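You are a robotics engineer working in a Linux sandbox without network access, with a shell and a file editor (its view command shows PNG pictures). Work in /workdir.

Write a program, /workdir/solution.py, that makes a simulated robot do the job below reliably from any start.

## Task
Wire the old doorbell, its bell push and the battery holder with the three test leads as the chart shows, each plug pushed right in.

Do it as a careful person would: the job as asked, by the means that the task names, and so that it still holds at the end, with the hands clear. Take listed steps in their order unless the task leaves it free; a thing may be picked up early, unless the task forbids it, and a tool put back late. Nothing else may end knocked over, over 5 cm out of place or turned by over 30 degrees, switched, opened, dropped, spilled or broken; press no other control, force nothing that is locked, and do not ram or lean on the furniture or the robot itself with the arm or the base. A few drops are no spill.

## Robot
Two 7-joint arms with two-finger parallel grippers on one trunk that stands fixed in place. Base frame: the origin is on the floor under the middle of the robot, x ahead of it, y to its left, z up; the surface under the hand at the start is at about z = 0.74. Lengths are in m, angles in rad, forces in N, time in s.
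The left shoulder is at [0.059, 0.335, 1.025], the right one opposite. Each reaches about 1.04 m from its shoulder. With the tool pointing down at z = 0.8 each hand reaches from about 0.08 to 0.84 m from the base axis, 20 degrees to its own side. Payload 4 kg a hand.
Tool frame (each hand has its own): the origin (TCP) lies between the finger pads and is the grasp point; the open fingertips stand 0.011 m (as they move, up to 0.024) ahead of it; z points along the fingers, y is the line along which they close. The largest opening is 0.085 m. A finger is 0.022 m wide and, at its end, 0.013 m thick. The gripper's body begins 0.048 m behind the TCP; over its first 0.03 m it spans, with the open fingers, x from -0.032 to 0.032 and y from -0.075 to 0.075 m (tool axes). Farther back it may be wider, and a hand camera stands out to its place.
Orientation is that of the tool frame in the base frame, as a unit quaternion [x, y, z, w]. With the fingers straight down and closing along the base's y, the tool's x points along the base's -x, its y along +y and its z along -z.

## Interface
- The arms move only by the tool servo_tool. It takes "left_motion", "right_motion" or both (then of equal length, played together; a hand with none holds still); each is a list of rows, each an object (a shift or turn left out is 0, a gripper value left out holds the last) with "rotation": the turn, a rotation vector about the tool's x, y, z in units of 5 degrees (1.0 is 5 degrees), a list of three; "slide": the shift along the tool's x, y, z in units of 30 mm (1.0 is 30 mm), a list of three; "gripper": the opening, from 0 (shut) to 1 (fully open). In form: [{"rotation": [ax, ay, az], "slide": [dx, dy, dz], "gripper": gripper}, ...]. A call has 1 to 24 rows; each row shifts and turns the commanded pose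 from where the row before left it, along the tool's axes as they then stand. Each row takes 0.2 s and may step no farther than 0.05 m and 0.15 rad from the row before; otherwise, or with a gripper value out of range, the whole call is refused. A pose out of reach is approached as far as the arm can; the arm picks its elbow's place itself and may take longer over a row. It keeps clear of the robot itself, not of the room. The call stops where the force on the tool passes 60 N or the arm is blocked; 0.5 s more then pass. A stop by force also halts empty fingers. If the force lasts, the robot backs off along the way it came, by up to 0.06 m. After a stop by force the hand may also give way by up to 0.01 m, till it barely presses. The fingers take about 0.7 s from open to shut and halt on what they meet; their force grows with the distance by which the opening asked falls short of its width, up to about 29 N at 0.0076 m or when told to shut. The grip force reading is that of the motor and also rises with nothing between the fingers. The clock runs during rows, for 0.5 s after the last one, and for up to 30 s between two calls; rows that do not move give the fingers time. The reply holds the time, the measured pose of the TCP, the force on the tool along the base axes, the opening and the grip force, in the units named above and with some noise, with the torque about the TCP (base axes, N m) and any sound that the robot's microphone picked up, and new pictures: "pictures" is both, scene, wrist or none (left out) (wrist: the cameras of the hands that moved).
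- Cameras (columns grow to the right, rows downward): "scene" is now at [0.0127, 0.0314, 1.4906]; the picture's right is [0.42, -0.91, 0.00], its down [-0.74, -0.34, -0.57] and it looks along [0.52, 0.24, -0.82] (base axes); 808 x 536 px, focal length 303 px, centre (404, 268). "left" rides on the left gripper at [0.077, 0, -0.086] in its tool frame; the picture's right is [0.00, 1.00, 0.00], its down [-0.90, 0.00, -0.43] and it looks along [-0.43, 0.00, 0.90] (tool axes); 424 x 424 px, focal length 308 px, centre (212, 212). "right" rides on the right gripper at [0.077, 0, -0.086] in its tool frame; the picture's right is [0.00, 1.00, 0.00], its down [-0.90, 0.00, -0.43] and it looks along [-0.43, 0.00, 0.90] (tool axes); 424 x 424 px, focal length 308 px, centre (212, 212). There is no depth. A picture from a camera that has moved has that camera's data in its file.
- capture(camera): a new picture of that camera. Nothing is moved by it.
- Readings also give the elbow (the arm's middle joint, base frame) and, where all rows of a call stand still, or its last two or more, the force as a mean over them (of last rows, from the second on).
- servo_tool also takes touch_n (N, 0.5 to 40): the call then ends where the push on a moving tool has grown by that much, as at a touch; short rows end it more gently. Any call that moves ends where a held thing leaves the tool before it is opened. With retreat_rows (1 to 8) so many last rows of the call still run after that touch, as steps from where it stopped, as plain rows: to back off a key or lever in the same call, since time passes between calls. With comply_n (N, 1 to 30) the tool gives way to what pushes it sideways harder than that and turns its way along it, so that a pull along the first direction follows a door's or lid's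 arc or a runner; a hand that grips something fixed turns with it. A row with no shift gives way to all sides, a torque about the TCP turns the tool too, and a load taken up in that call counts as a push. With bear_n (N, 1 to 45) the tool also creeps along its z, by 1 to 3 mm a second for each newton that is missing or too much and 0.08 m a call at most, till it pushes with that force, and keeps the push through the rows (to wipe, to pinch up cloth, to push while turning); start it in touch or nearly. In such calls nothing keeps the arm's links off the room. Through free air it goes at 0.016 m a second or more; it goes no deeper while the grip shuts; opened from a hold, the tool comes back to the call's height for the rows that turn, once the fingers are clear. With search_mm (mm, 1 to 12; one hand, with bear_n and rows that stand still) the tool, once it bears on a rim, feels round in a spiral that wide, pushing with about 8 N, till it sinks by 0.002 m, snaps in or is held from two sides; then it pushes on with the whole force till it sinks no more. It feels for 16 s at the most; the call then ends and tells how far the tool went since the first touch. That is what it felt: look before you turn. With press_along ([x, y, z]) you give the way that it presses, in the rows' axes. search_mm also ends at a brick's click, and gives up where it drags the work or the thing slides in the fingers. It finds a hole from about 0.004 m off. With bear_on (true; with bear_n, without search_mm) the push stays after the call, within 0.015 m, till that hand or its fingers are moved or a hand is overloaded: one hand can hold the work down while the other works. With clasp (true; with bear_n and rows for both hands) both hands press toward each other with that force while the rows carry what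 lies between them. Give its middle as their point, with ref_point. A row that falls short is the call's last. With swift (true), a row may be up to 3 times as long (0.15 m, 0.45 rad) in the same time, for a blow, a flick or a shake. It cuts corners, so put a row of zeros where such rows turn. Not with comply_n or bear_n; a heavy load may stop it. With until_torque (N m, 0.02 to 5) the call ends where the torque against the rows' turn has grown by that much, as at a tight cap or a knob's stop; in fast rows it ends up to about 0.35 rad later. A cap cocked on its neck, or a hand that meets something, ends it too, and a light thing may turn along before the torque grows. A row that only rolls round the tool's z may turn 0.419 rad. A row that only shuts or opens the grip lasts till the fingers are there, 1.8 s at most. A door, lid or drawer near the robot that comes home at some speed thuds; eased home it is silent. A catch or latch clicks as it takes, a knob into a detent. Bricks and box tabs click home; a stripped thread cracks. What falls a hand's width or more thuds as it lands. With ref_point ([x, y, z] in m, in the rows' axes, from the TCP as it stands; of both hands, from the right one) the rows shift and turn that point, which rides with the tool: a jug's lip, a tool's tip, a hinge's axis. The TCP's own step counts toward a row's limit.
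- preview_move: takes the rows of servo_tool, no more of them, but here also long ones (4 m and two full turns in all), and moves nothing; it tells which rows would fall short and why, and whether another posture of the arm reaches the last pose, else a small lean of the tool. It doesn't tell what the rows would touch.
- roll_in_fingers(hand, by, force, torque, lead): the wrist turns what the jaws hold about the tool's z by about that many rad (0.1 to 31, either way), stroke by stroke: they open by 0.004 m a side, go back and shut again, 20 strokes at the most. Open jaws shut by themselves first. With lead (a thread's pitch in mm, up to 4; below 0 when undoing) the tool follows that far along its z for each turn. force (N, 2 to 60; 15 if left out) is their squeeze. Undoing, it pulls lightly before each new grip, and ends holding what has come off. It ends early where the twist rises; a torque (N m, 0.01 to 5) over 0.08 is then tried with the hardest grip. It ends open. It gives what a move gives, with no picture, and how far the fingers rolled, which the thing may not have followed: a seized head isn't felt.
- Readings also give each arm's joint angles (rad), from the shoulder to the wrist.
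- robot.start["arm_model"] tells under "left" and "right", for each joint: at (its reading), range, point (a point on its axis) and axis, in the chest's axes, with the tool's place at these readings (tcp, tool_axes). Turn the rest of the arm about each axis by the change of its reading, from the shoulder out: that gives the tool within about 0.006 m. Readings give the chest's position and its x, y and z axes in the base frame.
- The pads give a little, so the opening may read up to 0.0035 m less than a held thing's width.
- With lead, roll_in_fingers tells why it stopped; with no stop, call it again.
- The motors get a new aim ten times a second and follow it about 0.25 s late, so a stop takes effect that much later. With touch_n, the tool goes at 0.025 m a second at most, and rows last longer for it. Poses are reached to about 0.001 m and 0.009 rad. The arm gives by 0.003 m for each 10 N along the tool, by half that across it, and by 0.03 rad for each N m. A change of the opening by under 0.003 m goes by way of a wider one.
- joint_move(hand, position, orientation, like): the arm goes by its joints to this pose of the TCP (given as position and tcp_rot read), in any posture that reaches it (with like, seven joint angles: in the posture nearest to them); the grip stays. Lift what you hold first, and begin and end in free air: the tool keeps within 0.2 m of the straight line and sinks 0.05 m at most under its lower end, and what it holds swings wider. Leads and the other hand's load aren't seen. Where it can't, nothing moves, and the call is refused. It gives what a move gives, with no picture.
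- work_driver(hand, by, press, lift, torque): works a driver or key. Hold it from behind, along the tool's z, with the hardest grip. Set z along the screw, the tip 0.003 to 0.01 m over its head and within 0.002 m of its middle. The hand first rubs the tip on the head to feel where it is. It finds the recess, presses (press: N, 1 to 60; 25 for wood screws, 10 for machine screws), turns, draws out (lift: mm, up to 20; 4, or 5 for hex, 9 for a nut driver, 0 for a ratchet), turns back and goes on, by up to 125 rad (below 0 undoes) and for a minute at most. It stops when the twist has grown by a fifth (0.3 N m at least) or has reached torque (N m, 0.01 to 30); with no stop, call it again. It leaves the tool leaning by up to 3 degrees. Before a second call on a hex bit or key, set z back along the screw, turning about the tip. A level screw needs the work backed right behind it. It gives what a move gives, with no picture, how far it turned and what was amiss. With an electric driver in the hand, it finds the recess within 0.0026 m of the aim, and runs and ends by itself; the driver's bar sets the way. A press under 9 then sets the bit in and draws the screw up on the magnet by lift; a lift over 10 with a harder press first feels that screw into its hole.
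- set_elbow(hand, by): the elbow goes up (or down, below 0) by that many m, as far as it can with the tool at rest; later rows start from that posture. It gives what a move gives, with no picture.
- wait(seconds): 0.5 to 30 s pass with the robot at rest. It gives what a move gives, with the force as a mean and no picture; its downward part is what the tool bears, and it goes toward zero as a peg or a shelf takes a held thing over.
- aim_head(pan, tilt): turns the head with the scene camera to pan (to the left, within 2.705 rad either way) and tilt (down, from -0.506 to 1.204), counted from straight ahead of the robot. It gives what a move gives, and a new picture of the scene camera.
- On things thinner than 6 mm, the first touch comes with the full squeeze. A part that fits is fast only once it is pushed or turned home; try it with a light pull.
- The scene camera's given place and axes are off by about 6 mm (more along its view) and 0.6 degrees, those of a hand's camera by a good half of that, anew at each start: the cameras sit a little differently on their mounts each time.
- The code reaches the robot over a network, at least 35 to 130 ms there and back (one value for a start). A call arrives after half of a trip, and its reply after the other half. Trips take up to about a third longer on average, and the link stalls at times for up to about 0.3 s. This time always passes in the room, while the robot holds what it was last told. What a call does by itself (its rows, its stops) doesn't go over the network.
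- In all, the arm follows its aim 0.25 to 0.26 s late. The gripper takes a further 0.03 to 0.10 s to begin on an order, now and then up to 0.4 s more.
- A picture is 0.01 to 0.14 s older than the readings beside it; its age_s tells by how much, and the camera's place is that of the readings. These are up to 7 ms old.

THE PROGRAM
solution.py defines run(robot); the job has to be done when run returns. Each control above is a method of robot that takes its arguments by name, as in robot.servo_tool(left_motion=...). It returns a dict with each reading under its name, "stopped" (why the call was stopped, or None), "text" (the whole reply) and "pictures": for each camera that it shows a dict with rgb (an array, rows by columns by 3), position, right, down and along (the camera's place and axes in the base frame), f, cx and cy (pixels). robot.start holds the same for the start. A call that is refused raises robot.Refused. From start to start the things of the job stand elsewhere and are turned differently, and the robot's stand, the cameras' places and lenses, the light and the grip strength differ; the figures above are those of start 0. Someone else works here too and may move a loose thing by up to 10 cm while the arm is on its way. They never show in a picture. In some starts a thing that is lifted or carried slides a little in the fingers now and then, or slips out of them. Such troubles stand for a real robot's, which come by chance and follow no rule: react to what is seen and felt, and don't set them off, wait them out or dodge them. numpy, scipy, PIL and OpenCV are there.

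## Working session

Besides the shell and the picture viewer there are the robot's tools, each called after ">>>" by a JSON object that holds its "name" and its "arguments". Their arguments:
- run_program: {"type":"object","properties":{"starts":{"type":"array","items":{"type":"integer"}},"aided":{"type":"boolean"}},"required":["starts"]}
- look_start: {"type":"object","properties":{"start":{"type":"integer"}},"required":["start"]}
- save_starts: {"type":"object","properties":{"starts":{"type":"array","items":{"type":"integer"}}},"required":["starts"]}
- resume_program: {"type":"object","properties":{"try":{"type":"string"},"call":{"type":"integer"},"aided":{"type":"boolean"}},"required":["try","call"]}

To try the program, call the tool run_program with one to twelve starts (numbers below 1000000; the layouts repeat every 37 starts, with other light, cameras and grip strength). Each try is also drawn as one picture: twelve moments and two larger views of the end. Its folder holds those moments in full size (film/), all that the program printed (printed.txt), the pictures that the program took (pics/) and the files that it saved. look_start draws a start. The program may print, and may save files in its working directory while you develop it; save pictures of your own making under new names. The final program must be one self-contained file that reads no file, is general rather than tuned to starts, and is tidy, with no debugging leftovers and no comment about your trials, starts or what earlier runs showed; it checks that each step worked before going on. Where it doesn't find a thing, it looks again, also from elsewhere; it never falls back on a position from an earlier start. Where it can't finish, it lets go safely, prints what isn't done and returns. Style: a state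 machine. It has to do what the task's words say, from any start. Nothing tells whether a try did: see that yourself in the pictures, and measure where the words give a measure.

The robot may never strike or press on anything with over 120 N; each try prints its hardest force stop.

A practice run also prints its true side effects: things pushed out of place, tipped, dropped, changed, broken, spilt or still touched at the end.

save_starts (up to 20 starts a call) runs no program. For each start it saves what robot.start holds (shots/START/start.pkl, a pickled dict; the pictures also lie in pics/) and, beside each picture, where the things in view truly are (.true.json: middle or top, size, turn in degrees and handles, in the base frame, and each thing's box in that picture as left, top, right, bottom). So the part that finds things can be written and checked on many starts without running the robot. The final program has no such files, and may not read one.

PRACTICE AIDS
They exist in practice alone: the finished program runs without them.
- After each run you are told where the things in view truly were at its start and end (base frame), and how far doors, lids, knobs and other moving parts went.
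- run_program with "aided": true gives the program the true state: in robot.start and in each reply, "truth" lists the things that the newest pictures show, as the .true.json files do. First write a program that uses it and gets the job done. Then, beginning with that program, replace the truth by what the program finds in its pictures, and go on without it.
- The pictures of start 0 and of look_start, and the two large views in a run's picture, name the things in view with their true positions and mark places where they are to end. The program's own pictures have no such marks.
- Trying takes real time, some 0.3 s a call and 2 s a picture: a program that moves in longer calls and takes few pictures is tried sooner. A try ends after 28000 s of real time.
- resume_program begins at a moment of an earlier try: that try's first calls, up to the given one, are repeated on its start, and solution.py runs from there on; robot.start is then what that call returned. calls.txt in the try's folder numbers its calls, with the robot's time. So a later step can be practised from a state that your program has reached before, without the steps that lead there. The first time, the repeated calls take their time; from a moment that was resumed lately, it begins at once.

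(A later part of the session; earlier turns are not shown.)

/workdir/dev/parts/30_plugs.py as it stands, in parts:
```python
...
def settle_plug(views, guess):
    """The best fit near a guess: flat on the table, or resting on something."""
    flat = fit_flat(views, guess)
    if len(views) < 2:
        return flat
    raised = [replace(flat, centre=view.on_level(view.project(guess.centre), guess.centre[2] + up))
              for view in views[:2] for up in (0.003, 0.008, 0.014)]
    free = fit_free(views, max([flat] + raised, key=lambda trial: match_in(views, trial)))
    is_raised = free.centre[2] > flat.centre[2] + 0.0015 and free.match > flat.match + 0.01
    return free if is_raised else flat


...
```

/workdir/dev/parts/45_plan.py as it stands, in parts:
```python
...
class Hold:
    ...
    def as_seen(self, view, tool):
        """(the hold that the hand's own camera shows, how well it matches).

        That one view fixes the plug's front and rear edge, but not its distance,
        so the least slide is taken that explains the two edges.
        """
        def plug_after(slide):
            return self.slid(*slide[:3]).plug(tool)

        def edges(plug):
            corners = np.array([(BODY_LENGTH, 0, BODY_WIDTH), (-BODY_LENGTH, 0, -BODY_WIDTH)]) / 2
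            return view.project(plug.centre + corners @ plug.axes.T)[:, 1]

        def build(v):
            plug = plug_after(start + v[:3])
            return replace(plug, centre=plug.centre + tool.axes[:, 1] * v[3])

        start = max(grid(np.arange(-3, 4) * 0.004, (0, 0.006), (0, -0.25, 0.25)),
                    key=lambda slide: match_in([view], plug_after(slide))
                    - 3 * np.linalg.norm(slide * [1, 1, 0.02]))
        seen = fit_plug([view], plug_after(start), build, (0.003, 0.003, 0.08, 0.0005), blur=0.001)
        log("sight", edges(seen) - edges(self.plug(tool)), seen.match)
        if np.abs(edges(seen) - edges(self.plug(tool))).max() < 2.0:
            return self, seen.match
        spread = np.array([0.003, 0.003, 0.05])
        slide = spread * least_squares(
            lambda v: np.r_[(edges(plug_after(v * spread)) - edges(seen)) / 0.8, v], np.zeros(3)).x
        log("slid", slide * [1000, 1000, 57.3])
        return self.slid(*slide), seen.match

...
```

```bash
cd /workdir && cat dev/parts/50_job.py dev/parts/90_debug.py dev/summ.py dev/build.sh
```

```text
# ---------------------------------------------------------------- the job

MAX_ERRANDS = 36
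ARM_STIFFNESS = 4000         # N per m, on the stiff side
# Where the pin is tried, in turn, from where its socket is thought to be: (left, up) in mm.
FEELERS = np.array([(0, 0), (0, 1.6), (0, -1.6), (1.3, 0.5), (-1.3, 0.5), (0, 3.4), (0, -3.4)]) / 1000
# Where the two hands hover to see the table: beyond the devices' fronts, middle, half their distance.
STATIONS = ((-0.14, 0, 0.19), (-0.25, 0, 0.30), (-0.07, 0.1, 0.18), (-0.07, -0.1, 0.18))


class State(Enum):
    FIND_DEVICES = auto()
    CALIBRATE = auto()
    SURVEY = auto()
    CHOOSE = auto()
    LOOK = auto()
    GRIP = auto()
    CARRY = auto()
    ALIGN = auto()
    ENTER = auto()
    PUSH = auto()
    RELEASE = auto()
    SET_DOWN = auto()
    DROPPED = auto()
    TUG = auto()
    WITHDRAW = auto()
    INSPECT = auto()
    REGRIP = auto()
    FINISH = auto()
    END = auto()


class Job:
    """The state machine: each state's method does one step, checks it and names the next."""

    def __init__(self, robot):
        self.arms = Arms(robot)
        self.board = self.bench = None
        self.errand = None           # what a hand is about
        self.target = None           # the (plug, socket) to be drawn out by its cable
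        self.hold = None             # how the plug sits in that hand
        self.misses = 0
        self.tries = Counter()       # by (what, socket)
        self.hindered = set()        # sockets whose plug could not be gripped as it lies

    def run(self):
        state = State.FIND_DEVICES
        while state is not State.END:
            state = getattr(self, state.name.lower())()

    # -- finding the devices

    def find_devices(self):
        pairs = []
        for x, y in ((0.51, 0.0), (0.47, 0.07), (0.47, -0.07), (0.56, 0.0)):
            self.arms.travel({hand: [Pose(np.array([x, y + hand.side * 0.16, 0.95]), 0.0, 0.45)]
                              for hand in self.arms.hands}, settle=1)
            for hand in self.arms.hands:
                pairs += socket_pairs(View(self.arms.picture(hand)))
            middles = device_row(pairs)
            if middles is not None:
                across = unit(middles[0] - middles[2])
                self.board = Board(np.array([middle + side * across * SOCKET_SPACING / 2
                                             for middle in middles for side in (1, -1)]))
                return State.CALIBRATE
        print("The sockets of the three devices were not found.")
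        return State.FINISH

    def calibrate(self):
        """Each camera sees four sockets from several sides; mounts and sockets are fitted."""
        board, sightings = self.board, []
        for hand in self.arms.hands:
            own = (0, 1, 2, 3) if hand.side > 0 else (5, 4, 3, 2)
            other = self.arms.other(hand)
            for seen, yaw, tilt, distance in ((own[:2], 45, 25, 0.18), (own[:2], 5, 40, 0.16),
                                              (own, 0, 10, 0.26), (own[2:], -22, 25, 0.18)):
                pose = looking_at(board.sockets[list(seen)].mean(0),
                                  board.yaw + hand.side * np.radians(yaw), np.radians(tilt), distance)
                self.arms.travel({hand: [pose], other: [other.rest]}, settle=3)
                picture = self.arms.picture(hand)
                for k in seen:
                    pixel = ring_pixel(View(picture), board.sockets[k], 0.022)
                    if pixel is not None:
                        sightings.append((hand.name, picture, k, pixel))
                if len(seen) == 4:
                    hand.table_colour = np.median(picture["rgb"][:150].reshape(-1, 3), axis=0)
            self.arms.move(hand, hand.aim.shifted(UP * 0.04))
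        sockets, mounts, errors = adjust(sightings, board.sockets)
        log("calibration", sockets[[0, 5]], (sockets[:, 2] * 1000).round(1), len(errors), errors.max())
        self.board = Board(sockets)
        self.bench = Bench(self.board, self.arms.hands)
        for hand in self.arms.hands:
            hand.mount = mounts[hand.name]
        return State.SURVEY

    # -- finding the plugs

    def views_from(self, station):
        ahead, middle, apart = station
        self.arms.travel({hand: [Pose(self.board.place(ahead, middle + hand.side * apart, 0.27),
                                      self.board.yaw + hand.side * 0.1)]
                          for hand in self.arms.hands}, settle=2,
                         opening=dict.fromkeys(self.arms.hands, FULL_OPENING))
        return [self.arms.view(hand) for hand in self.arms.hands]

    def survey(self):
        bench = self.bench
        wanted = Counter(CHART[k] for k in range(6) if k not in bench.seated)
        if not wanted:
            return State.INSPECT
        bench.views, found = [], {}
        for station in STATIONS:
            bench.views += map(bench.table_view, self.views_from(station))
            for colour, count in wanted.items():
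                if len(found.get(colour, ())) < count:
                    found[colour] = loose_plugs(bench.views, colour, self.board, bench.loose)[:count]
            if all(len(found[colour]) == count for colour, count in wanted.items()):
                break
        bench.loose = sum(found.values(), [])
        log("survey", bench.loose)
        return State.CHOOSE

    # -- choosing what to do next

    def take_on(self, errands):
        """Make the first of the errands that an arm can follow the present one."""
        self.errand = next((errand for errand in errands[:6]
                            if self.arms.in_reach(errand.hand, self.bench.path(errand))), None)
        return self.errand is not None

    def take_on_parking(self, plug, k):
        return any(self.take_on(self.bench.errands(plug, k, spot))
                   for spot in islice(self.bench.parking_spots(plug, k), 3))

    def attempt(self, what, k, limit):
        """Count an attempt, unless there have been too many."""
        self.tries[what, k] += 1
        log("  attempt", what, k, self.tries[what, k])
        return self.tries[what, k] <= limit

    def choose(self):
        bench = self.bench
        if not self.attempt("errand", None, MAX_ERRANDS):
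            return State.FINISH
        options = []
        for plug, k in sum(map(bench.next_plugs, COLOURS), []):
            errands = bench.errands(plug, k)
            awkward = k in self.hindered or not errands or bench.trapped(plug.colour, plug.centre)
            rank = bench.rank(plug, k) + 1.7 * awkward + 0.5 * self.tries["seat", k]
            options.append((rank, k, plug, errands))
        log("options", [(round(o[0], 2), o[1], len(o[3])) for o in sorted(options, key=lambda o: o[:2])])
        for _, k, plug, errands in sorted(options, key=lambda option: option[:2]):
            for other, j in bench.in_the_way(plug.colour):
                if self.attempt("clear", j, 2) and self.take_on_parking(other, j):
                    return State.LOOK
            self.target = plug, k
            caught = k in self.hindered or bench.trapped(plug.colour, plug.centre)
            if caught and self.tries["tug", k] <= self.tries["seat", k] and self.attempt("tug", k, 4):
                return State.TUG
            if self.take_on(errands) and self.attempt("seat", k, 6):
                return State.LOOK
            if self.attempt("park", k, 3) and self.take_on_parking(plug, k):
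                return State.LOOK
            if self.attempt("tug", k, 4):
                return State.TUG
        return State.INSPECT

    # -- picking a plug up

    def look(self):
        """Measure the plug from close by, and place the pads clear of other leads."""
        errand, hand, bench = self.errand, self.errand.hand, self.bench
        log("errand", errand.plug, errand.k, hand.name, np.degrees(errand.tilt), errand.shift, errand.spot)
        other, views = self.arms.other(hand), []
        for stage in range(2):
            self.arms.travel({hand: [errand.looks[stage]], other: [other.rest]}, settle=2,
                             opening={hand: LOOK_OPENING})
            views.append(bench.table_view(self.arms.view(hand)))
            plug = fit_flat(views, errand.plug)
            if plug.match < 0.6 or np.linalg.norm(plug.centre - errand.plug.centre) > 0.012:
                log("look failed", plug)
                return State.WITHDRAW
            errand.plug = replace(plug, axes=frame(plug.yaw, errand.plug.pitch))
        centre = self.board.on_table(errand.plug.centre)
        errand.plug = settle_plug(views + bench.views[:2], replace(errand.plug, centre=centre))
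        self.errand, hindrance = bench.best_grip(errand, views + bench.views)
        log("look", errand.plug, "hindrance", hindrance, self.errand.shift, self.errand.lift, self.errand.covered)
        if hindrance == np.inf or (hindrance > 120 and errand.k not in self.hindered):
            self.hindered.add(errand.k)
            return State.WITHDRAW
        return State.GRIP

    def come_down(self, hand, approach, grip, opening):
        """Lower the open fingers to a grip; gives by how much they stay short of it."""
        self.arms.move(hand, approach, step=0.015, opening=opening, settle=1)
        self.arms.home_in(hand, approach, lambda: approach.position - hand.position, 0.0013)
        self.arms.move(hand, grip.shifted(-grip.axes[:, 2] * 0.016), step=0.005, touch_n=3.0) \
            and self.arms.move(hand, grip, step=0.002, touch_n=3.0)
        return (grip.position - hand.position) @ grip.axes[:, 2]

    def grip(self):
        errand, hand = self.errand, self.errand.hand
        short = self.come_down(hand, errand.approach, errand.grip, GRIP_OPENING)
        if short + errand.lift < 0.009:
            self.arms.grip(hand, 0.0)
        log("gripped", short * 1000, hand.opening)
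        if not self.holding():
            self.hindered.add(errand.k)
            return State.DROPPED
        self.take_hold()
        return State.CARRY

    def take_hold(self):
        self.hold, self.misses = Hold.of(self.errand.plug, self.errand.hand), 0

    def holding(self):
        return abs(self.errand.hand.opening - BODY_WIDTH) < 0.0015

    def carry(self):
        errand, hand = self.errand, self.errand.hand
        arrived = self.arms.move(hand, *self.bench.route(errand, self.hold, hand.aim),
                                 step=0.02, touch_n=8.0)
        log("carried", arrived, hand.force, hand.opening)
        self.hindered.clear()
        if not self.holding():
            return State.DROPPED
        return State.ALIGN if arrived and errand.spot is None else State.SET_DOWN

    # -- plugging it in

    def tip_place(self):
        """Where the held pin's tip is from its socket: (into it, to the left, up)."""
        tip, k = self.hold.plug(self.errand.hand).along(TIP_AHEAD), self.errand.k
        return (tip - self.board.sockets[k]) @ frame(self.board.socket_yaw(k))

    def align(self):
        """See whether the plug has slid in the fingers, and set its pin before the hole."""
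        hand, k = self.errand.hand, self.errand.k
        self.hold, match = self.hold.as_seen(self.arms.view(hand), hand)
        if match < 0.6 or not self.hold.fit_to_push or self.misses == len(FEELERS):
            self.arms.move(hand, hand.aim.shifted(-heading(hand.aim.yaw) * 0.02))
            return State.SET_DOWN
        axes, offset = frame(self.board.socket_yaw(k)), np.r_[0, FEELERS[self.misses]]
        far, near = (self.bench.at_socket(self.hold, k, depth).shifted(axes @ offset)
                     for depth in (-0.01, -0.004))
        self.arms.move(hand, far, near, step=0.005, settle=1)
        self.arms.home_in(hand, near, lambda: axes @ (offset - self.tip_place() * [0, 1, 1]), 0.0006)
        log("aligned", self.tip_place() * 1000)
        return State.ENTER

    def enter(self):
        """Feel the pin into the hole; if it meets the rim, draw back for another try."""
        hand, k = self.errand.hand, self.errand.k
        inward = heading(self.board.socket_yaw(k))
        self.arms.slide(hand, inward * (0.012 - self.tip_place()[0]), 14, touch_n=10.0)
        depth = self.tip_place()[0]
        log("entered", self.tip_place() * 1000, hand.force)
        if depth > 0.007:
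            return State.PUSH
        if abs(depth) > 0.0015:
            self.hold = self.hold.felt(depth)
        self.misses += 1
        self.arms.slide(hand, -inward * 0.012, 3, settle=1)
        return State.ALIGN if self.holding() else State.DROPPED

    def push(self):
        """Push on till the plug snaps home, giving way to what presses it sideways."""
        hand, k = self.errand.hand, self.errand.k
        inward, snaps = heading(self.board.socket_yaw(k)), self.arms.snaps
        step = max(PIN_LENGTH + 0.0045 - self.tip_place()[0], 0.004)
        for _ in range(7):
            sideways = hand.force - inward * (hand.force @ inward)
            self.arms.slide(hand, inward * step + sideways / ARM_STIFFNESS,
                            2 + int(step / 0.0013), settle=2)
            log("pushed", self.tip_place() * 1000, hand.force, self.arms.snaps - snaps)
            if self.arms.snaps > snaps or -hand.force @ inward > 28 or not self.holding():
                break
            step = 0.0025
        return State.RELEASE

    def gap_of(self, k, views):
        """How far the plug stands out of socket k in these views; None if there is none."""
        home = self.bench.home_plug(k)
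        plug = fit_along(views, home)
        gap = (home.centre - plug.centre) @ home.axes[:, 0]
        log("seat", k, gap * 1000, plug.match)
        return gap if plug.match > 0.65 else None

    def release(self):
        """Take the push off, let go, and see that the plug sits right in."""
        hand, k = self.errand.hand, self.errand.k
        inward = heading(self.board.socket_yaw(k))
        self.arms.slide(hand, hand.position - hand.aim.position + inward * 0.001, 2, settle=1)
        self.arms.grip(hand, GRIP_OPENING + 0.004)
        clear = hand.aim.shifted(-hand.aim.axes[:, 2] * 0.025)
        self.arms.move(hand, clear, clear.shifted(UP * 0.04), step=0.015, settle=2)
        return self.judge(k, [self.arms.view(hand)], State.WITHDRAW)

    def judge(self, k, views, otherwise):
        """Note whether socket k has its plug; one that stands out is pushed again."""
        gap = self.gap_of(k, views)
        self.bench.seated.discard(k)
        if gap is not None and gap < 0.002:
            self.bench.seated.add(k)
        elif gap is not None and self.attempt("push", k, 3):
            home = self.bench.home_plug(k)
            hand = self.arms.left if k < 3 else self.arms.right
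            self.errand = Errand(replace(home, centre=home.along(-gap)), k, hand, TILTS[2], -0.002)
            return State.REGRIP
        return otherwise

    def regrip(self):
        """Take hold of a plug that is not right in."""
        errand, hand = self.errand, self.errand.hand
        other = self.arms.other(hand)
        self.arms.rise(self.board.table_z + 0.17)
        self.arms.move(other, other.rest)
        self.arms.move(hand, errand.looks[0])
        if self.come_down(hand, errand.approach, errand.grip, GRIP_OPENING + 0.003) < 0.006:
            self.arms.grip(hand, 0.0)
        if not self.holding():
            return State.DROPPED
        self.take_hold()
        return State.PUSH

    # -- moving a plug to a better place

    def set_down(self):
        hand, board = self.errand.hand, self.board
        ahead, left, height = board.local(self.hold.plug(hand).centre)
        spot = board.place(min(ahead, -0.085), left, BODY_WIDTH / 2)
        low = self.hold.pose_for(spot, hand.yaw)
        self.arms.move(hand, low.shifted(UP * (height - BODY_WIDTH / 2)), step=0.01, touch_n=8.0)
        self.arms.move(hand, low, step=0.003, touch_n=3.0)
        self.arms.grip(hand, GRIP_OPENING + 0.004)
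        return State.WITHDRAW

    def dropped(self):
        """The fingers do not hold the plug as they should: open them, whatever they hold."""
        self.arms.grip(self.errand.hand, GRIP_OPENING + 0.004)
        return State.WITHDRAW

    def tug(self):
        """Draw a plug that cannot be gripped into the open, by its cable."""
        (plug, k), bench = self.target, self.bench
        views = bench.views[:2] + [bench.table_view(view)
                                   for view in self.views_from((-0.27, 0.0, 0.2))]
        for hand, grip, end in bench.tugs(plug, views)[:6]:
            approach, other = grip.shifted(UP * 0.045), self.arms.other(hand)
            high = grip.shifted(UP * 0.13)
            if not self.arms.in_reach(hand, [high, grip, end]):
                continue
            self.arms.travel({hand: [high], other: [other.rest]}, opening={hand: TUG_OPENING})
            short = self.come_down(hand, approach, grip, TUG_OPENING)
            self.arms.grip(hand, 0.0)
            log("tug", plug, hand.name, grip.position, np.degrees(grip.yaw), end.position, short * 1000, hand.opening)
            if 0.001 < hand.opening < 0.0065:
                self.arms.move(hand, hand.aim.shifted(UP * 0.003), end, step=0.01, touch_n=7.0)
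                self.hindered.discard(k)
            self.arms.grip(hand, TUG_OPENING)
            break
        return State.WITHDRAW

    def withdraw(self):
        """Lift the empty hands clear, before the table is looked over anew."""
        self.hold = None
        self.arms.rise(self.board.table_z + 0.15)
        return State.SURVEY

    # -- the end

    def inspect(self):
        """Look at each device from close by: are its plugs right in?"""
        bench, board = self.bench, self.board
        if not self.attempt("inspect", None, 6):
            return State.FINISH
        for hand, sockets in ((self.arms.left, (0, 1)), (self.arms.left, (2, 3)),
                              (self.arms.right, (4, 5))):
            other = self.arms.other(hand)
            middle = np.mean([bench.home_plug(k).centre for k in sockets], axis=0)
            self.arms.rise(board.table_z + 0.15)
            self.arms.travel({hand: [looking_at(middle, board.yaw, TILTS[0], 0.2)],
                              other: [other.rest]}, opening={hand: FULL_OPENING}, settle=2)
            views = [self.arms.view(hand)]
            for k in sockets:
                if self.judge(k, views, None):
                    return State.REGRIP
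        return State.FINISH if len(bench.seated) == 6 else State.WITHDRAW

    def finish(self):
        self.arms.rise(TABLE_Z + 0.15)
        self.arms.travel({hand: [hand.rest] for hand in self.arms.hands})
        seated = self.bench.seated if self.bench else ()
        missing = [TERMINALS[k] for k in range(6) if k not in seated]
        print("Not plugged in: " + ", ".join(missing) if missing else "All six plugs are in.")
        return State.END


def run(robot):
    Job(robot).run()


# ---- development only
import os as _os, time as _time
_LOG = open("log.txt", "a") if _os.environ.get("OFFLINE") is None else None
_STATE = {"calls": 0, "clock": 0.0, "pics": []}
np.set_printoptions(suppress=True, precision=4, linewidth=250)


def _fmt(x):
    if isinstance(x, Plug):
        return "<%s %.4f %.4f %.4f y%.0f p%.0f m%.2f>" % (x.colour[0], *x.centre, np.degrees(x.yaw), np.degrees(x.pitch), x.match)
    if isinstance(x, dict):
        return " ".join(f"{k}:{_fmt(v)}" for k, v in x.items())
    if isinstance(x, (list, tuple)):
        return "[" + " ".join(map(_fmt, x)) + "]"
    if isinstance(x, np.ndarray):
        return str(x.round(4 if np.abs(x).max(initial=0) < 0.95 else 1).tolist()).replace(",", "")
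    if isinstance(x, float):
        return "%.4g" % x
    return str(x)


def log(*args):
    line = "[%d %.0fs p%d] " % (_STATE["calls"], _STATE["clock"], len(_STATE["pics"])) + " ".join(map(_fmt, args))
    if _LOG:
        _LOG.write(line + "\n"); _LOG.flush()
    else:
        print(line)


_take, _picture, _run = Arms.take, Arms.picture, run


def _take2(self, reply):
    _STATE["calls"] += 1
    _STATE["clock"] = reply.get("clock", 0)
    if reply.get("stopped") or "heard" in reply["text"]:
        if reply.get("stopped") or reply.get("heard") != "snap":
            log("  !", str(reply.get("stopped"))[:90], reply.get("heard"))
    _STATE["last"] = {k: v for k, v in reply.items() if k not in ("pictures", "text")}
    return _take(self, reply)


def _picture2(self, hand):
    picture = _picture(self, hand)
    _STATE["calls"] += 1
    job = _STATE["job"]
    _STATE["pics"].append(dict(hand=hand.name, pic={k: v for k, v in picture.items() if k != "rgb"}, png=cv2.imencode(".png", picture["rgb"])[1], mount=hand.mount, table=hand.table_colour,
                               position=hand.position, axes=hand.axes, opening=hand.opening, state=_STATE.get("state"), call=_STATE["calls"],
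                               hold=job.hold and (job.hold.colour, job.hold.centre, job.hold.axes), seated=set(job.bench.seated) if job.bench else set(), loose=[(q.colour, q.centre, q.axes) for q in job.bench.loose] if job.bench else [],
                               sockets=job.board and job.board.sockets, socket=job.errand and job.errand.k))
    return picture


Arms.take, Arms.picture = _take2, _picture2
for _s in State:
    def _wrap(f, name):
        def g(self):
            _STATE["job"], _STATE["state"] = self, name
            return f(self)
        return g
    if hasattr(Job, _s.name.lower()):
        setattr(Job, _s.name.lower(), _wrap(getattr(Job, _s.name.lower()), _s.name))


def run(robot):
    import pickle
    t = _time.time()
    try:
        _run(robot)
    except Exception:
        import traceback
        log(traceback.format_exc())
        raise SystemExit("crashed, see log")
    finally:
        log("real seconds", _time.time() - t)
        pickle.dump(_STATE["pics"], open("log.pkl", "wb"))
import sys,glob,re
for d in sorted(sum([glob.glob(f'/workdir/runs/{int(a):03d}_start*') if a.isdigit() else glob.glob('/workdir/runs/'+a) for a in sys.argv[1:]],[])):
    out=[];cur='';sight=None
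    for l in open(d+'/log.txt'):
        m=re.match(r'\[\d+ (\d+)s p(\d+)\] +(\S+) ?(.*)',l)
        if not m: out.append(l.rstrip()); continue
        t,p,k,r=m.groups()
        N=[float(x) for x in re.findall(r'-?\d+\.?\d*(?:e-?\d+)?',r)]
        if k=='calibration': out.append(f'cal n{N[-2]:.0f} e{N[-1]:.2f}')
        elif k=='errand':
            w=r.split(); out.append(f'\n p{p} {w[0][1]}{w[5-1]}>{w[7]}{w[8][0].upper()}{w[9]}'+(' PARK' if w[11]!='None' else ''))
        elif k=='look' and r.startswith('failed'): out.append('LOOKFAIL')
        elif k=='look':
            w=r.split(); h=float(w[8]); out.append((f'h{h:.0f}' if h>0 else '')+(f' sh{float(w[9])*1000:.0f}' if w[9]!='-0.001' else '')+(' lift' if w[10]!='0' else '')+(' cov' if w[11]=='True' else '')+(f' z{w[3]}{w[5]}' if float(w[3])>0.748 else '')+(' '+w[6] if float(w[6][1:-1])<0.8 else ''))
        elif k=='gripped': out.append((f'short{N[0]:.0f}' if N[0]>3 else '')+(f' OPEN{N[1]*1000:.1f}' if abs(N[1]-0.014)>0.0006 else ''))
        elif k=='carried': out.append('' if r.startswith('True') and abs(N[-1]-.014)<.001 else 'CARRY:'+r)
        elif k=='slid': out.append('SLID'+r)
        elif k=='sight': out.append(f'sightm{N[-1]:.2f}' if N[-1]<0.8 else '')
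        elif k=='entered': out.append(f'MISS{N[0]:.1f}' if N[0]<3.5 or N[3]<-8.5 else '')
        elif k=='pushed': out.append(f'd{N[0]:.1f}/{-N[3]:.0f}N'+('' if N[-1] else ' NOSNAP'))
        elif k=='seat': out.append(f'GAP{N[0]:.0f}:{N[1]:.1f}m{N[2]:.2f}' if abs(N[1])>1.3 or N[2]<0.75 else '')
        elif k=='tug': out.append(f'\n p{p} TUG '+r.split()[0]+f' short{N[-2]:.1f} open{N[-1]*1000:.1f}')
        elif k=='!': out.append('touch' if 'changed by as much' in r or 'tool chang' in r else '!'+r)
        elif k=='real': out.append(f'\n real {N[0]:.0f}s sim {t}s')
        elif k in('survey','attempt','options','aligned'): pass
        else: out.append(k+' '+r)
    print(d.split('/')[-1],re.sub(r' +',' ',' '.join(o for o in out if o)).replace(' \n ',' | '),'|',open(d+'/printed.txt').read().strip()[-80:])
cd /workdir; cat dev/parts/*.py > solution.py; cp solution.py dev/core.py; OFFLINE=1 python3 -c "import sys; sys.path.insert(0,'dev'); import core"; date
python3 dev/lint.py
```

```bash
cd /workdir && sed -i 's/edges(self.plug(tool))).max() < 2.0:/edges(self.plug(tool))).max() < 2.6:/' dev/parts/45_plan.py && sed -i 's/is_raised = free.centre\[2\] > flat.centre\[2\] + 0.0015 and free.match > flat.match + 0.01/is_raised = free.centre[2] > flat.centre[2] + 0.0018 and free.match > flat.match + 0.02/' dev/parts/30_plugs.py && sh dev/build.sh && nproc
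```

```text
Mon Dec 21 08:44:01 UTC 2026
unused: []
unused members: []
2
```

>>> {"name": "run_program", "arguments": {"starts": [0,1,2,5,6,7,19,25,27,29,30,36]}}

```text
start 0: the program ran to its end; ended at 368 s after 211 calls; force stops 0; side effects: none; picture: runs/015_start0/film.png
truly, at the start (base frame, m): red test lead middle [0.456, -0.017, 0.744]; red test plug middle [0.504, 0.082, 0.747], turned -56.0 degrees; red test plug middle [0.566, -0.013, 0.747], turned -58.0 degrees; blue test lead middle [0.482, 0.113, 0.749]; blue test plug middle [0.522, 0.215, 0.747], turned -54.0 degrees; blue test plug middle [0.593, 0.118, 0.747], turned -54.0 degrees; yellow test lead middle [0.462, 0.172, 0.743]; yellow test plug middle [0.63, 0.395, 0.747], turned -97.0 degrees; yellow test plug middle [0.555, -0.102, 0.747], turned -103.0 degrees; wiring chart middle [0.871, 0.113, 0.873], turned -99.0 degrees
truly, at the end (base frame, m): red test lead middle [0.522, 0.166, 0.761]; red test plug middle [0.612, 0.233, 0.776], turned -90.0 degrees; red test plug middle [0.612, 0.097, 0.776], turned -90.0 degrees; blue test lead middle [0.521, -0.024, 0.771]; blue test plug middle [0.612, 0.043, 0.776], turned -90.0 degrees; blue test plug middle [0.612, -0.093, 0.776], turned -90.0 degrees; yellow test lead middle [0.491, 0.054, 0.753]; yellow test plug middle [0.612, 0.287, 0.776], turned -90.0 degrees; yellow test plug middle [0.612, -0.147, 0.776], turned -90.0 degrees
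All six plugs are in.

start 1: the program ran to its end; ended at 311 s after 173 calls; force stops 0; side effects: none; picture: runs/015_start1/film.png
truly, at the start (base frame, m): red test lead middle [0.481, 0.006, 0.743]; red test plug middle [0.583, 0.049, 0.747], turned -101.0 degrees; red test plug middle [0.562, -0.069, 0.747], turned -100.0 degrees; blue test lead middle [0.594, 0.041, 0.743]; blue test plug middle [0.67, 0.12, 0.747], turned -77.0 degrees; blue test plug middle [0.697, 0.003, 0.747], turned -77.0 degrees; yellow test lead middle [0.467, 0.081, 0.742]; yellow test plug middle [0.619, 0.314, 0.747], turned -94.0 degrees; yellow test plug middle [0.586, -0.17, 0.747], turned -94.0 degrees
truly, at the end (base frame, m): red test lead middle [0.621, 0.165, 0.765]; red test plug middle [0.713, 0.233, 0.776], turned -90.0 degrees; red test plug middle [0.713, 0.097, 0.776], turned -90.0 degrees; blue test lead middle [0.622, -0.025, 0.765]; blue test plug middle [0.713, 0.043, 0.776], turned -90.0 degrees; blue test plug middle [0.712, -0.093, 0.776], turned -90.0 degrees; yellow test lead middle [0.56, 0.079, 0.751]; yellow test plug middle [0.713, 0.287, 0.776], turned -90.0 degrees; yellow test plug middle [0.712, -0.147, 0.776], turned -90.0 degrees
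All six plugs are in.

start 2: the program ran to its end; ended at 337 s after 202 calls; force stops 0; side effects: none; picture: runs/015_start2/film.png
truly, at the start (base frame, m): red test lead middle [0.44, 0.121, 0.743]; red test plug middle [0.543, 0.162, 0.747], turned -101.0 degrees; red test plug middle [0.52, 0.044, 0.747], turned -101.0 degrees; blue test lead middle [0.315, 0.151, 0.744]; blue test plug middle [0.418, 0.192, 0.747], turned -101.0 degrees; blue test plug middle [0.394, 0.074, 0.747], turned -101.0 degrees; yellow test lead middle [0.387, 0.048, 0.742]; yellow test plug middle [0.496, 0.302, 0.747], turned -84.0 degrees; yellow test plug middle [0.545, -0.181, 0.747], turned -84.0 degrees
truly, at the end (base frame, m): red test lead middle [0.471, 0.165, 0.764]; red test plug middle [0.562, 0.233, 0.776], turned -90.0 degrees; red test plug middle [0.562, 0.097, 0.776], turned -90.0 degrees; blue test lead middle [0.472, -0.025, 0.765]; blue test plug middle [0.562, 0.043, 0.776], turned -90.0 degrees; blue test plug middle [0.562, -0.093, 0.776], turned -90.0 degrees; yellow test lead middle [0.411, 0.058, 0.751]; yellow test plug middle [0.562, 0.287, 0.776], turned -90.0 degrees; yellow test plug middle [0.562, -0.147, 0.776], turned -90.0 degrees
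All six plugs are in.

start 5: the program ran to its end; ended at 330 s after 185 calls; force stops 0; side effects: none; picture: runs/015_start5/film.png
truly, at the start (base frame, m): red test lead middle [0.497, 0.018, 0.743]; red test plug middle [0.607, 0.029, 0.747], turned -117.0 degrees; red test plug middle [0.553, -0.078, 0.747], turned -117.0 degrees; blue test lead middle [0.507, 0.172, 0.743]; blue test plug middle [0.613, 0.204, 0.747], turned -106.0 degrees; blue test plug middle [0.58, 0.089, 0.747], turned -106.0 degrees; yellow test lead middle [0.65, 0.151, 0.742]; yellow test plug middle [0.772, 0.379, 0.747], turned -98.0 degrees; yellow test plug middle [0.701, -0.101, 0.747], turned -98.0 degrees
truly, at the end (base frame, m): red test lead middle [0.621, 0.115, 0.765]; red test plug middle [0.712, 0.183, 0.776], turned -90.0 degrees; red test plug middle [0.712, 0.047, 0.776], turned -90.0 degrees; blue test lead middle [0.622, -0.075, 0.765]; blue test plug middle [0.712, -0.007, 0.776], turned -90.0 degrees; blue test plug middle [0.712, -0.143, 0.776], turned -90.0 degrees; yellow test lead middle [0.625, 0.046, 0.75]; yellow test plug middle [0.713, 0.237, 0.776], turned -90.0 degrees; yellow test plug middle [0.712, -0.197, 0.776], turned -90.0 degrees
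All six plugs are in.

start 6: the program ran to its end; ended at 403 s after 232 calls; force stops 0; side effects: none; picture: runs/015_start6/film.png
truly, at the start (base frame, m): red test lead middle [0.491, 0.043, 0.744]; red test plug middle [0.599, 0.067, 0.747], turned -110.0 degrees; red test plug middle [0.558, -0.046, 0.747], turned -111.0 degrees; blue test lead middle [0.465, 0.167, 0.744]; blue test plug middle [0.556, 0.228, 0.747], turned -89.0 degrees; blue test plug middle [0.56, 0.108, 0.747], turned -90.0 degrees; yellow test lead middle [0.532, 0.0, 0.742]; yellow test plug middle [0.651, 0.25, 0.747], turned -87.0 degrees; yellow test plug middle [0.679, -0.234, 0.747], turned -87.0 degrees
truly, at the end (base frame, m): red test lead middle [0.621, 0.215, 0.765]; red test plug middle [0.713, 0.283, 0.776], turned -90.0 degrees; red test plug middle [0.712, 0.147, 0.776], turned -90.0 degrees; blue test lead middle [0.622, 0.024, 0.765]; blue test plug middle [0.712, 0.093, 0.776], turned -90.0 degrees; blue test plug middle [0.712, -0.043, 0.776], turned -90.0 degrees; yellow test lead middle [0.561, 0.102, 0.75]; yellow test plug middle [0.712, 0.337, 0.776], turned -90.0 degrees; yellow test plug middle [0.712, -0.097, 0.776], turned -90.0 degrees
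All six plugs are in.

start 7: the program ran to its end; ended at 394 s after 228 calls; force stops 0; side effects: none; picture: runs/015_start7/film.png
truly, at the start (base frame, m): red test lead middle [0.44, 0.15, 0.743]; red test plug middle [0.542, 0.194, 0.747], turned -99.0 degrees; red test plug middle [0.523, 0.075, 0.747], turned -99.0 degrees; blue test lead middle [0.395, 0.218, 0.744]; blue test plug middle [0.502, 0.245, 0.747], turned -109.0 degrees; blue test plug middle [0.463, 0.131, 0.747], turned -109.0 degrees; yellow test lead middle [0.35, 0.065, 0.742]; yellow test plug middle [0.45, 0.323, 0.747], turned -82.0 degrees; yellow test plug middle [0.515, -0.158, 0.747], turned -82.0 degrees; wiring chart middle [0.818, 0.248, 0.873], turned -79.0 degrees
truly, at the end (base frame, m): red test lead middle [0.471, 0.215, 0.764]; red test plug middle [0.563, 0.283, 0.776], turned -90.0 degrees; red test plug middle [0.562, 0.147, 0.776], turned -90.0 degrees; blue test lead middle [0.472, 0.024, 0.764]; blue test plug middle [0.563, 0.093, 0.776], turned -90.0 degrees; blue test plug middle [0.562, -0.043, 0.776], turned -90.0 degrees; yellow test lead middle [0.408, 0.118, 0.75]; yellow test plug middle [0.562, 0.337, 0.776], turned -90.0 degrees; yellow test plug middle [0.562, -0.097, 0.776], turned -90.0 degrees; brown reel insulator middle [0.47, -0.67, 0.754], turned -90.0 degrees; wiring chart middle [0.818, 0.248, 0.873], turned -79.0 degrees
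All six plugs are in.

start 19: the program ran to its end; ended at 763 s after 660 calls; force stops 0; side effects: none; picture: runs/015_start19/film.png
truly, at the start (base frame, m): red test lead middle [0.497, -0.141, 0.743]; red test plug middle [0.601, -0.107, 0.747], turned -105.0 degrees; red test plug middle [0.574, -0.221, 0.747], turned -104.0 degrees; blue test lead middle [0.584, -0.032, 0.743]; blue test plug middle [0.653, 0.058, 0.747], turned -71.0 degrees; blue test plug middle [0.693, -0.055, 0.747], turned -71.0 degrees; yellow test lead middle [0.498, -0.231, 0.742]; yellow test plug middle [0.578, 0.036, 0.747], turned -74.0 degrees; yellow test plug middle [0.684, -0.438, 0.747], turned -77.0 degrees
truly, at the end (base frame, m): red test lead middle [0.557, 0.102, 0.754]; red test plug middle [0.713, 0.083, 0.776], turned -90.0 degrees; red test plug middle [0.491, 0.022, 0.747], turned -153.0 degrees; blue test lead middle [0.619, -0.176, 0.762]; blue test plug middle [0.712, -0.107, 0.776], turned -90.0 degrees; yellow test lead middle [0.557, -0.084, 0.75]; yellow test plug middle [0.713, 0.137, 0.776], turned -90.0 degrees; yellow test plug middle [0.712, -0.297, 0.776], turned -90.0 degrees
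Not plugged in: battery +

start 25: the program ran to its end; ended at 348 s after 200 calls; force stops 0; side effects: none; picture: runs/015_start25/film.png
truly, at the start (base frame, m): red test lead middle [0.417, 0.003, 0.743]; red test plug middle [0.508, 0.067, 0.747], turned -87.0 degrees; red test plug middle [0.513, -0.053, 0.747], turned -87.0 degrees; blue test lead middle [0.47, 0.129, 0.743]; blue test plug middle [0.528, 0.216, 0.747], turned -62.0 degrees; blue test plug middle [0.584, 0.11, 0.747], turned -62.0 degrees; yellow test lead middle [0.593, 0.152, 0.742]; yellow test plug middle [0.72, 0.357, 0.747], turned -102.0 degrees; yellow test plug middle [0.616, -0.117, 0.747], turned -102.0 degrees
truly, at the end (base frame, m): red test lead middle [0.571, 0.165, 0.765]; red test plug middle [0.663, 0.233, 0.776], turned -90.0 degrees; red test plug middle [0.663, 0.097, 0.776], turned -90.0 degrees; blue test lead middle [0.572, -0.016, 0.765]; blue test plug middle [0.662, 0.043, 0.776], turned -90.0 degrees; blue test plug middle [0.662, -0.093, 0.776], turned -90.0 degrees; yellow test lead middle [0.567, 0.099, 0.751]; yellow test plug middle [0.663, 0.287, 0.776], turned -90.0 degrees; yellow test plug middle [0.662, -0.147, 0.776], turned -90.0 degrees
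All six plugs are in.

start 27: the program ran to its end; ended at 393 s after 227 calls; force stops 0; side effects: none; picture: runs/015_start27/film.png
truly, at the start (base frame, m): red test lead middle [0.429, 0.008, 0.744]; red test plug middle [0.538, -0.005, 0.747], turned -131.0 degrees; red test plug middle [0.463, -0.099, 0.747], turned -130.0 degrees; blue test lead middle [0.465, 0.058, 0.743]; blue test plug middle [0.508, 0.159, 0.747], turned -56.0 degrees; blue test plug middle [0.575, 0.059, 0.747], turned -56.0 degrees; yellow test lead middle [0.381, -0.14, 0.743]; yellow test plug middle [0.501, 0.111, 0.747], turned -87.0 degrees; yellow test plug middle [0.528, -0.375, 0.747], turned -87.0 degrees
truly, at the end (base frame, m): red test lead middle [0.473, 0.055, 0.764]; red test plug middle [0.562, 0.133, 0.776], turned -90.0 degrees; red test plug middle [0.562, -0.003, 0.776], turned -90.0 degrees; blue test lead middle [0.474, -0.119, 0.757]; blue test plug middle [0.562, -0.057, 0.776], turned -90.0 degrees; blue test plug middle [0.562, -0.193, 0.776], turned -90.0 degrees; yellow test lead middle [0.409, -0.036, 0.751]; yellow test plug middle [0.562, 0.187, 0.776], turned -90.0 degrees; yellow test plug middle [0.562, -0.247, 0.776], turned -90.0 degrees
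All six plugs are in.

start 29: the program ran to its end; ended at 373 s after 211 calls; force stops 0; side effects: none; picture: runs/015_start29/film.png
truly, at the start (base frame, m): red test lead middle [0.45, -0.013, 0.743]; red test plug middle [0.56, 0.007, 0.747], turned -112.0 degrees; red test plug middle [0.514, -0.104, 0.747], turned -112.0 degrees; blue test lead middle [0.428, 0.106, 0.744]; blue test plug middle [0.534, 0.166, 0.747], turned -89.0 degrees; blue test plug middle [0.503, 0.018, 0.752], turned -106.0 degrees; yellow test lead middle [0.423, 0.053, 0.742]; yellow test plug middle [0.574, 0.286, 0.747], turned -93.0 degrees; yellow test plug middle [0.549, -0.198, 0.747], turned -93.0 degrees
truly, at the end (base frame, m): red test lead middle [0.521, 0.115, 0.765]; red test plug middle [0.613, 0.183, 0.776], turned -90.0 degrees; red test plug middle [0.612, 0.047, 0.776], turned -90.0 degrees; blue test lead middle [0.522, -0.075, 0.765]; blue test plug middle [0.612, -0.007, 0.776], turned -90.0 degrees; blue test plug middle [0.612, -0.143, 0.776], turned -90.0 degrees; yellow test lead middle [0.457, 0.027, 0.751]; yellow test plug middle [0.613, 0.237, 0.776], turned -90.0 degrees; yellow test plug middle [0.612, -0.197, 0.776], turned -90.0 degrees
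All six plugs are in.

start 30: the program ran to its end; ended at 343 s after 194 calls; force stops 0; side effects: none; picture: runs/015_start30/film.png
truly, at the start (base frame, m): red test lead middle [0.421, -0.108, 0.743]; red test plug middle [0.494, -0.024, 0.747], turned -74.0 degrees; red test plug middle [0.527, -0.14, 0.747], turned -74.0 degrees; blue test lead middle [0.392, 0.05, 0.743]; blue test plug middle [0.463, 0.134, 0.747], turned -73.0 degrees; blue test plug middle [0.498, 0.019, 0.747], turned -73.0 degrees; yellow test lead middle [0.47, -0.107, 0.747]; yellow test plug middle [0.544, 0.132, 0.747], turned -87.0 degrees; yellow test plug middle [0.574, -0.352, 0.747], turned -86.0 degrees; wiring chart middle [0.865, 0.142, 0.873], turned -97.0 degrees
truly, at the end (base frame, m): red test lead middle [0.521, 0.115, 0.765]; red test plug middle [0.613, 0.183, 0.776], turned -90.0 degrees; red test plug middle [0.612, 0.047, 0.776], turned -90.0 degrees; blue test lead middle [0.522, -0.072, 0.763]; blue test plug middle [0.612, -0.007, 0.776], turned -90.0 degrees; blue test plug middle [0.612, -0.143, 0.776], turned -90.0 degrees; yellow test lead middle [0.489, 0.015, 0.751]; yellow test plug middle [0.613, 0.237, 0.776], turned -90.0 degrees; yellow test plug middle [0.612, -0.197, 0.776], turned -90.0 degrees
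All six plugs are in.

start 36: the program ran to its end; ended at 368 s after 207 calls; force stops 0; side effects: none; picture: runs/015_start36/film.png
truly, at the start (base frame, m): red test lead middle [0.452, -0.172, 0.744]; red test plug middle [0.538, -0.1, 0.747], turned -82.0 degrees; red test plug middle [0.551, -0.22, 0.747], turned -82.0 degrees; blue test lead middle [0.556, 0.084, 0.743]; blue test plug middle [0.666, 0.086, 0.747], turned -122.0 degrees; blue test plug middle [0.603, -0.016, 0.747], turned -122.0 degrees; yellow test lead middle [0.497, 0.108, 0.742]; yellow test plug middle [0.665, 0.328, 0.747], turned -99.0 degrees; yellow test plug middle [0.593, -0.151, 0.747], turned -99.0 degrees
truly, at the end (base frame, m): red test lead middle [0.572, 0.065, 0.764]; red test plug middle [0.663, 0.133, 0.776], turned -90.0 degrees; red test plug middle [0.662, -0.003, 0.776], turned -90.0 degrees; blue test lead middle [0.572, -0.126, 0.766]; blue test plug middle [0.662, -0.057, 0.776], turned -90.0 degrees; blue test plug middle [0.662, -0.193, 0.776], turned -90.0 degrees; yellow test lead middle [0.551, -0.021, 0.756]; yellow test plug middle [0.663, 0.187, 0.776], turned -90.0 degrees; yellow test plug middle [0.662, -0.247, 0.776], turned -90.0 degrees
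All six plugs are in.
```

```bash
cd /workdir && python3 dev/summ.py 15 | cut -c1-1500
```

```text
015_start0 cal n20 e0.61 | p12 yy-8>0L14 d16.8/16N | p18 yy-14>5R14 d17.1/16N | p24 by36>4L14 d17.6/12N | p30 by60>3L14 PARK sh5 | p34 by28>3L14 d17.1/12N | p40 ry38>1L14 d16.6/17N | p46 ry-32>2R14 SLID[5.6 -3.0 -4.2] touch | p51 ry-13>2R14 d17.0/14N | real 509s sim 368s | All six plugs are in.
015_start1 cal n20 e0.26 | p12 yy-4>0L14 d17.6/18N | p18 yy-5>5R14 d16.8/16N | p24 ry-11>1L14 sh2 lift d17.0/16N | p30 ry-71>2L14 d19.5/13N | p36 by13>4R20 d17.0/14N | p42 by23>3L14 d17.0/17N | real 433s sim 311s | All six plugs are in.
015_start19 cal n20 e0.20 | p12 yy13>5R14 d16.4/21N | p18 yy14>0L14 h170 sh2 lift cov | p22 by19>4R14 PARK touch | p26 yy13>0L14 h6 sh-13 cov d17.6/13N | p32 ry-60>1L20 d16.9/14N touch | p40 TUG <r short-1.0 open3.6 | p42 ry-63>2L14 PARK h369 sh-16 lift | p46 ry-63>2L14 PARK h891 sh-16 lift touch | p52 TUG <r short3.0 open3.5 touch | p56 TUG <r short3.7 open3.4 | p60 TUG <r short0.7 open2.8 | p64 TUG <b short1.2 open3.0 | p66 by-55>4L20 PARK | p70 by-25>4L26 PARK | p76 TUG <b short0.3 open3.2 touch | p80 TUG <b short2.2 open3.4 | p84 TUG <b short0.2 open3.5 | p86 by-26>4R14 h64 sh2 lift d16.6/21N | p92 by55>3R14 d16.6/20N GAP2:-5.0m0.00 GAP2:-5.0m0.00 GAP2:-5.0m0.00 GAP2:-5.1m0.00 GAP2:-5.1m0.00 GAP2:-5.0m0.00 | real 1018s sim 763s | Not plugged in: battery +
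015_start2 cal n20 e0.23 | p12 yy6>5R14 d17.3/13N | p18 yy6>0L14 SLID[0.2 -1.4 -1.1] touch MISS-0.2 d16.9/14N | p25 by-11>4R14 h6 d17.2/12N | p31 by75>3L14 h680 sh-13 lift cov | p35 ry-11>1L14 touch d17.2/14N | p41 ry-30>2R14 d16.9/11N | p47 by90>3L14 d17.3/14N GAP5:-1.3m0.87 | real 507s sim 337s | All six plugs are in.
015_start25 cal n20 e0.08 | p12 yy-11>0L32 sightm0.77 d16.5/14N | p18 yy-13>5R14 d18.1/12N | p24 by28>4R14 d17.0/14N | p30 by68>3L14 d16.9/14N | p38 TUG <r short1.4 open3.1 | p40 ry-7>1L14 d17.6/14N | p46 ry-59>2R14 d17.8/12N | real 508s sim 348s | All six plugs are in.
015_start27 cal n20 e0.10 | p12 yy4>5R14 d16.4/16N | p18 yy2>0L14 sh2 d17.7/12N | p24 ry-40>1R14 d16.7/13N | p30 ry-53>2R14 d16.4/18N touch | p38 TUG <b short-0.0 open3.3 touch touch | p42 TUG <b short32.5 open0.0 | p54 TUG <b short-0.1 open3.4 | p56 by23>4R14 touch short7 d16.1/17N | p62 by29>3L14 sh-10 cov d17.5/14N | real 550s sim 393s | All six plugs are in.
015_start29 cal n20 e0.18 | p12 yy-2>0L14 d17.3/13N | p18 yy-4>5R14 d17.6/13N GAP5:-1.4m0.85 | p24 by-17>4R14 PARK z0.7516p4 | p28 ry-22>1R14 PARK touch | p32 by-21>4R14 d17.0/14N | p38 by62>3L20 h70 sh-13 lift d17.8/10N | p44 ry-2>1L14 d17.5/13N | p50 ry-39>2R14 d16.9/14N GAP5:-1.5m0.86 | real 518s sim 373s | All six plugs are in.
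015_start30 cal n20 e0.18 | p12 yy4>5R14 d17.6/16N | p18 yy1>0L14 d16.5/15N | p24 by44>4L14 PARK touch | p28 ry16>1L14 d17.1/13N | p34 ry-65>2R14 h18 lift d17.3/12N | p40 by27>4R14 d17.2/15N | p46 by15>3L14 sh2 lift d17.4/13N | real 531s sim 343s | All six plugs are in.
015_start36 cal n20 e0.37 | p12 yy-7>0L14 d17.4/15N | p18 yy-9>5R14 SLID[-0.0 -1.4 -1.0] d17.0/17N | p24 by-32>4R14 PARK | p28 ry12>1L14 d17.4/15N | p34 ry-67>2R14 h12 sh2 lift d17.2/14N | p40 by-35>4R14 h6 sh2 SLID[4.8 -1.2 -2.5] touch | p45 by2>4R14 d17.5/15N | p51 by14>3L14 d17.3/14N | real 528s sim 368s | All six plugs are in.
015_start5 cal n20 e0.63 | p14 yy-7>0L20 d17.3/14N | p20 yy-9>5R14 d17.8/10N | p26 by-17>4R14 d17.4/16N | p32 by66>3L8 h18 sh2 lift d16.6/16N | p38 ry-27>1L14 d17.6/14N | p44 ry-54>2R20 touch SLID[1.7 -0.8 -2.0] touch MISS-0.0 d16.2/19N | real 483s sim 330s | All six plugs are in.
015_start6 cal n20 e0.25 | p12 yy4>5R14 d16.7/18N | p18 yy4>0L14 d17.3/18N | p24 by-36>4L14 PARK h223 sh13 lift | p28 by-36>4L14 PARK h229 sh13 lift | p32 ry-59>1L14 d17.3/17N | p38 ry-83>2R8 PARK | p42 ry-46>2L14 d16.5/18N | p48 by-46>4L26 touch d16.3/16N | p54 by51>3L14 d16.9/17N | real 601s sim 403s | All six plugs are in.
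015_start7 cal n20 e0.86 | p12 yy7>5R14 d16.5/17N | p18 yy7>0L14 touch d16.6/16N | p24 by-19>4R14 d17.2/13N | p30 by69>3L14 SLID[0.0 -1.7 -1.3] touch MISS-1.4 touch SLID[2.2 0.3 -0.8] touch | p37 by17>3L26 h1020 sh-13 lift | p41 ry-5>1L14 d17.8/12N | p47 ry-39>2R14 d17.7/11N | p55 TUG <b short0.3 open2.7 | p57 by36>3L14 d16.6/15N | real 553s sim 394s | All six plugs are in.
```

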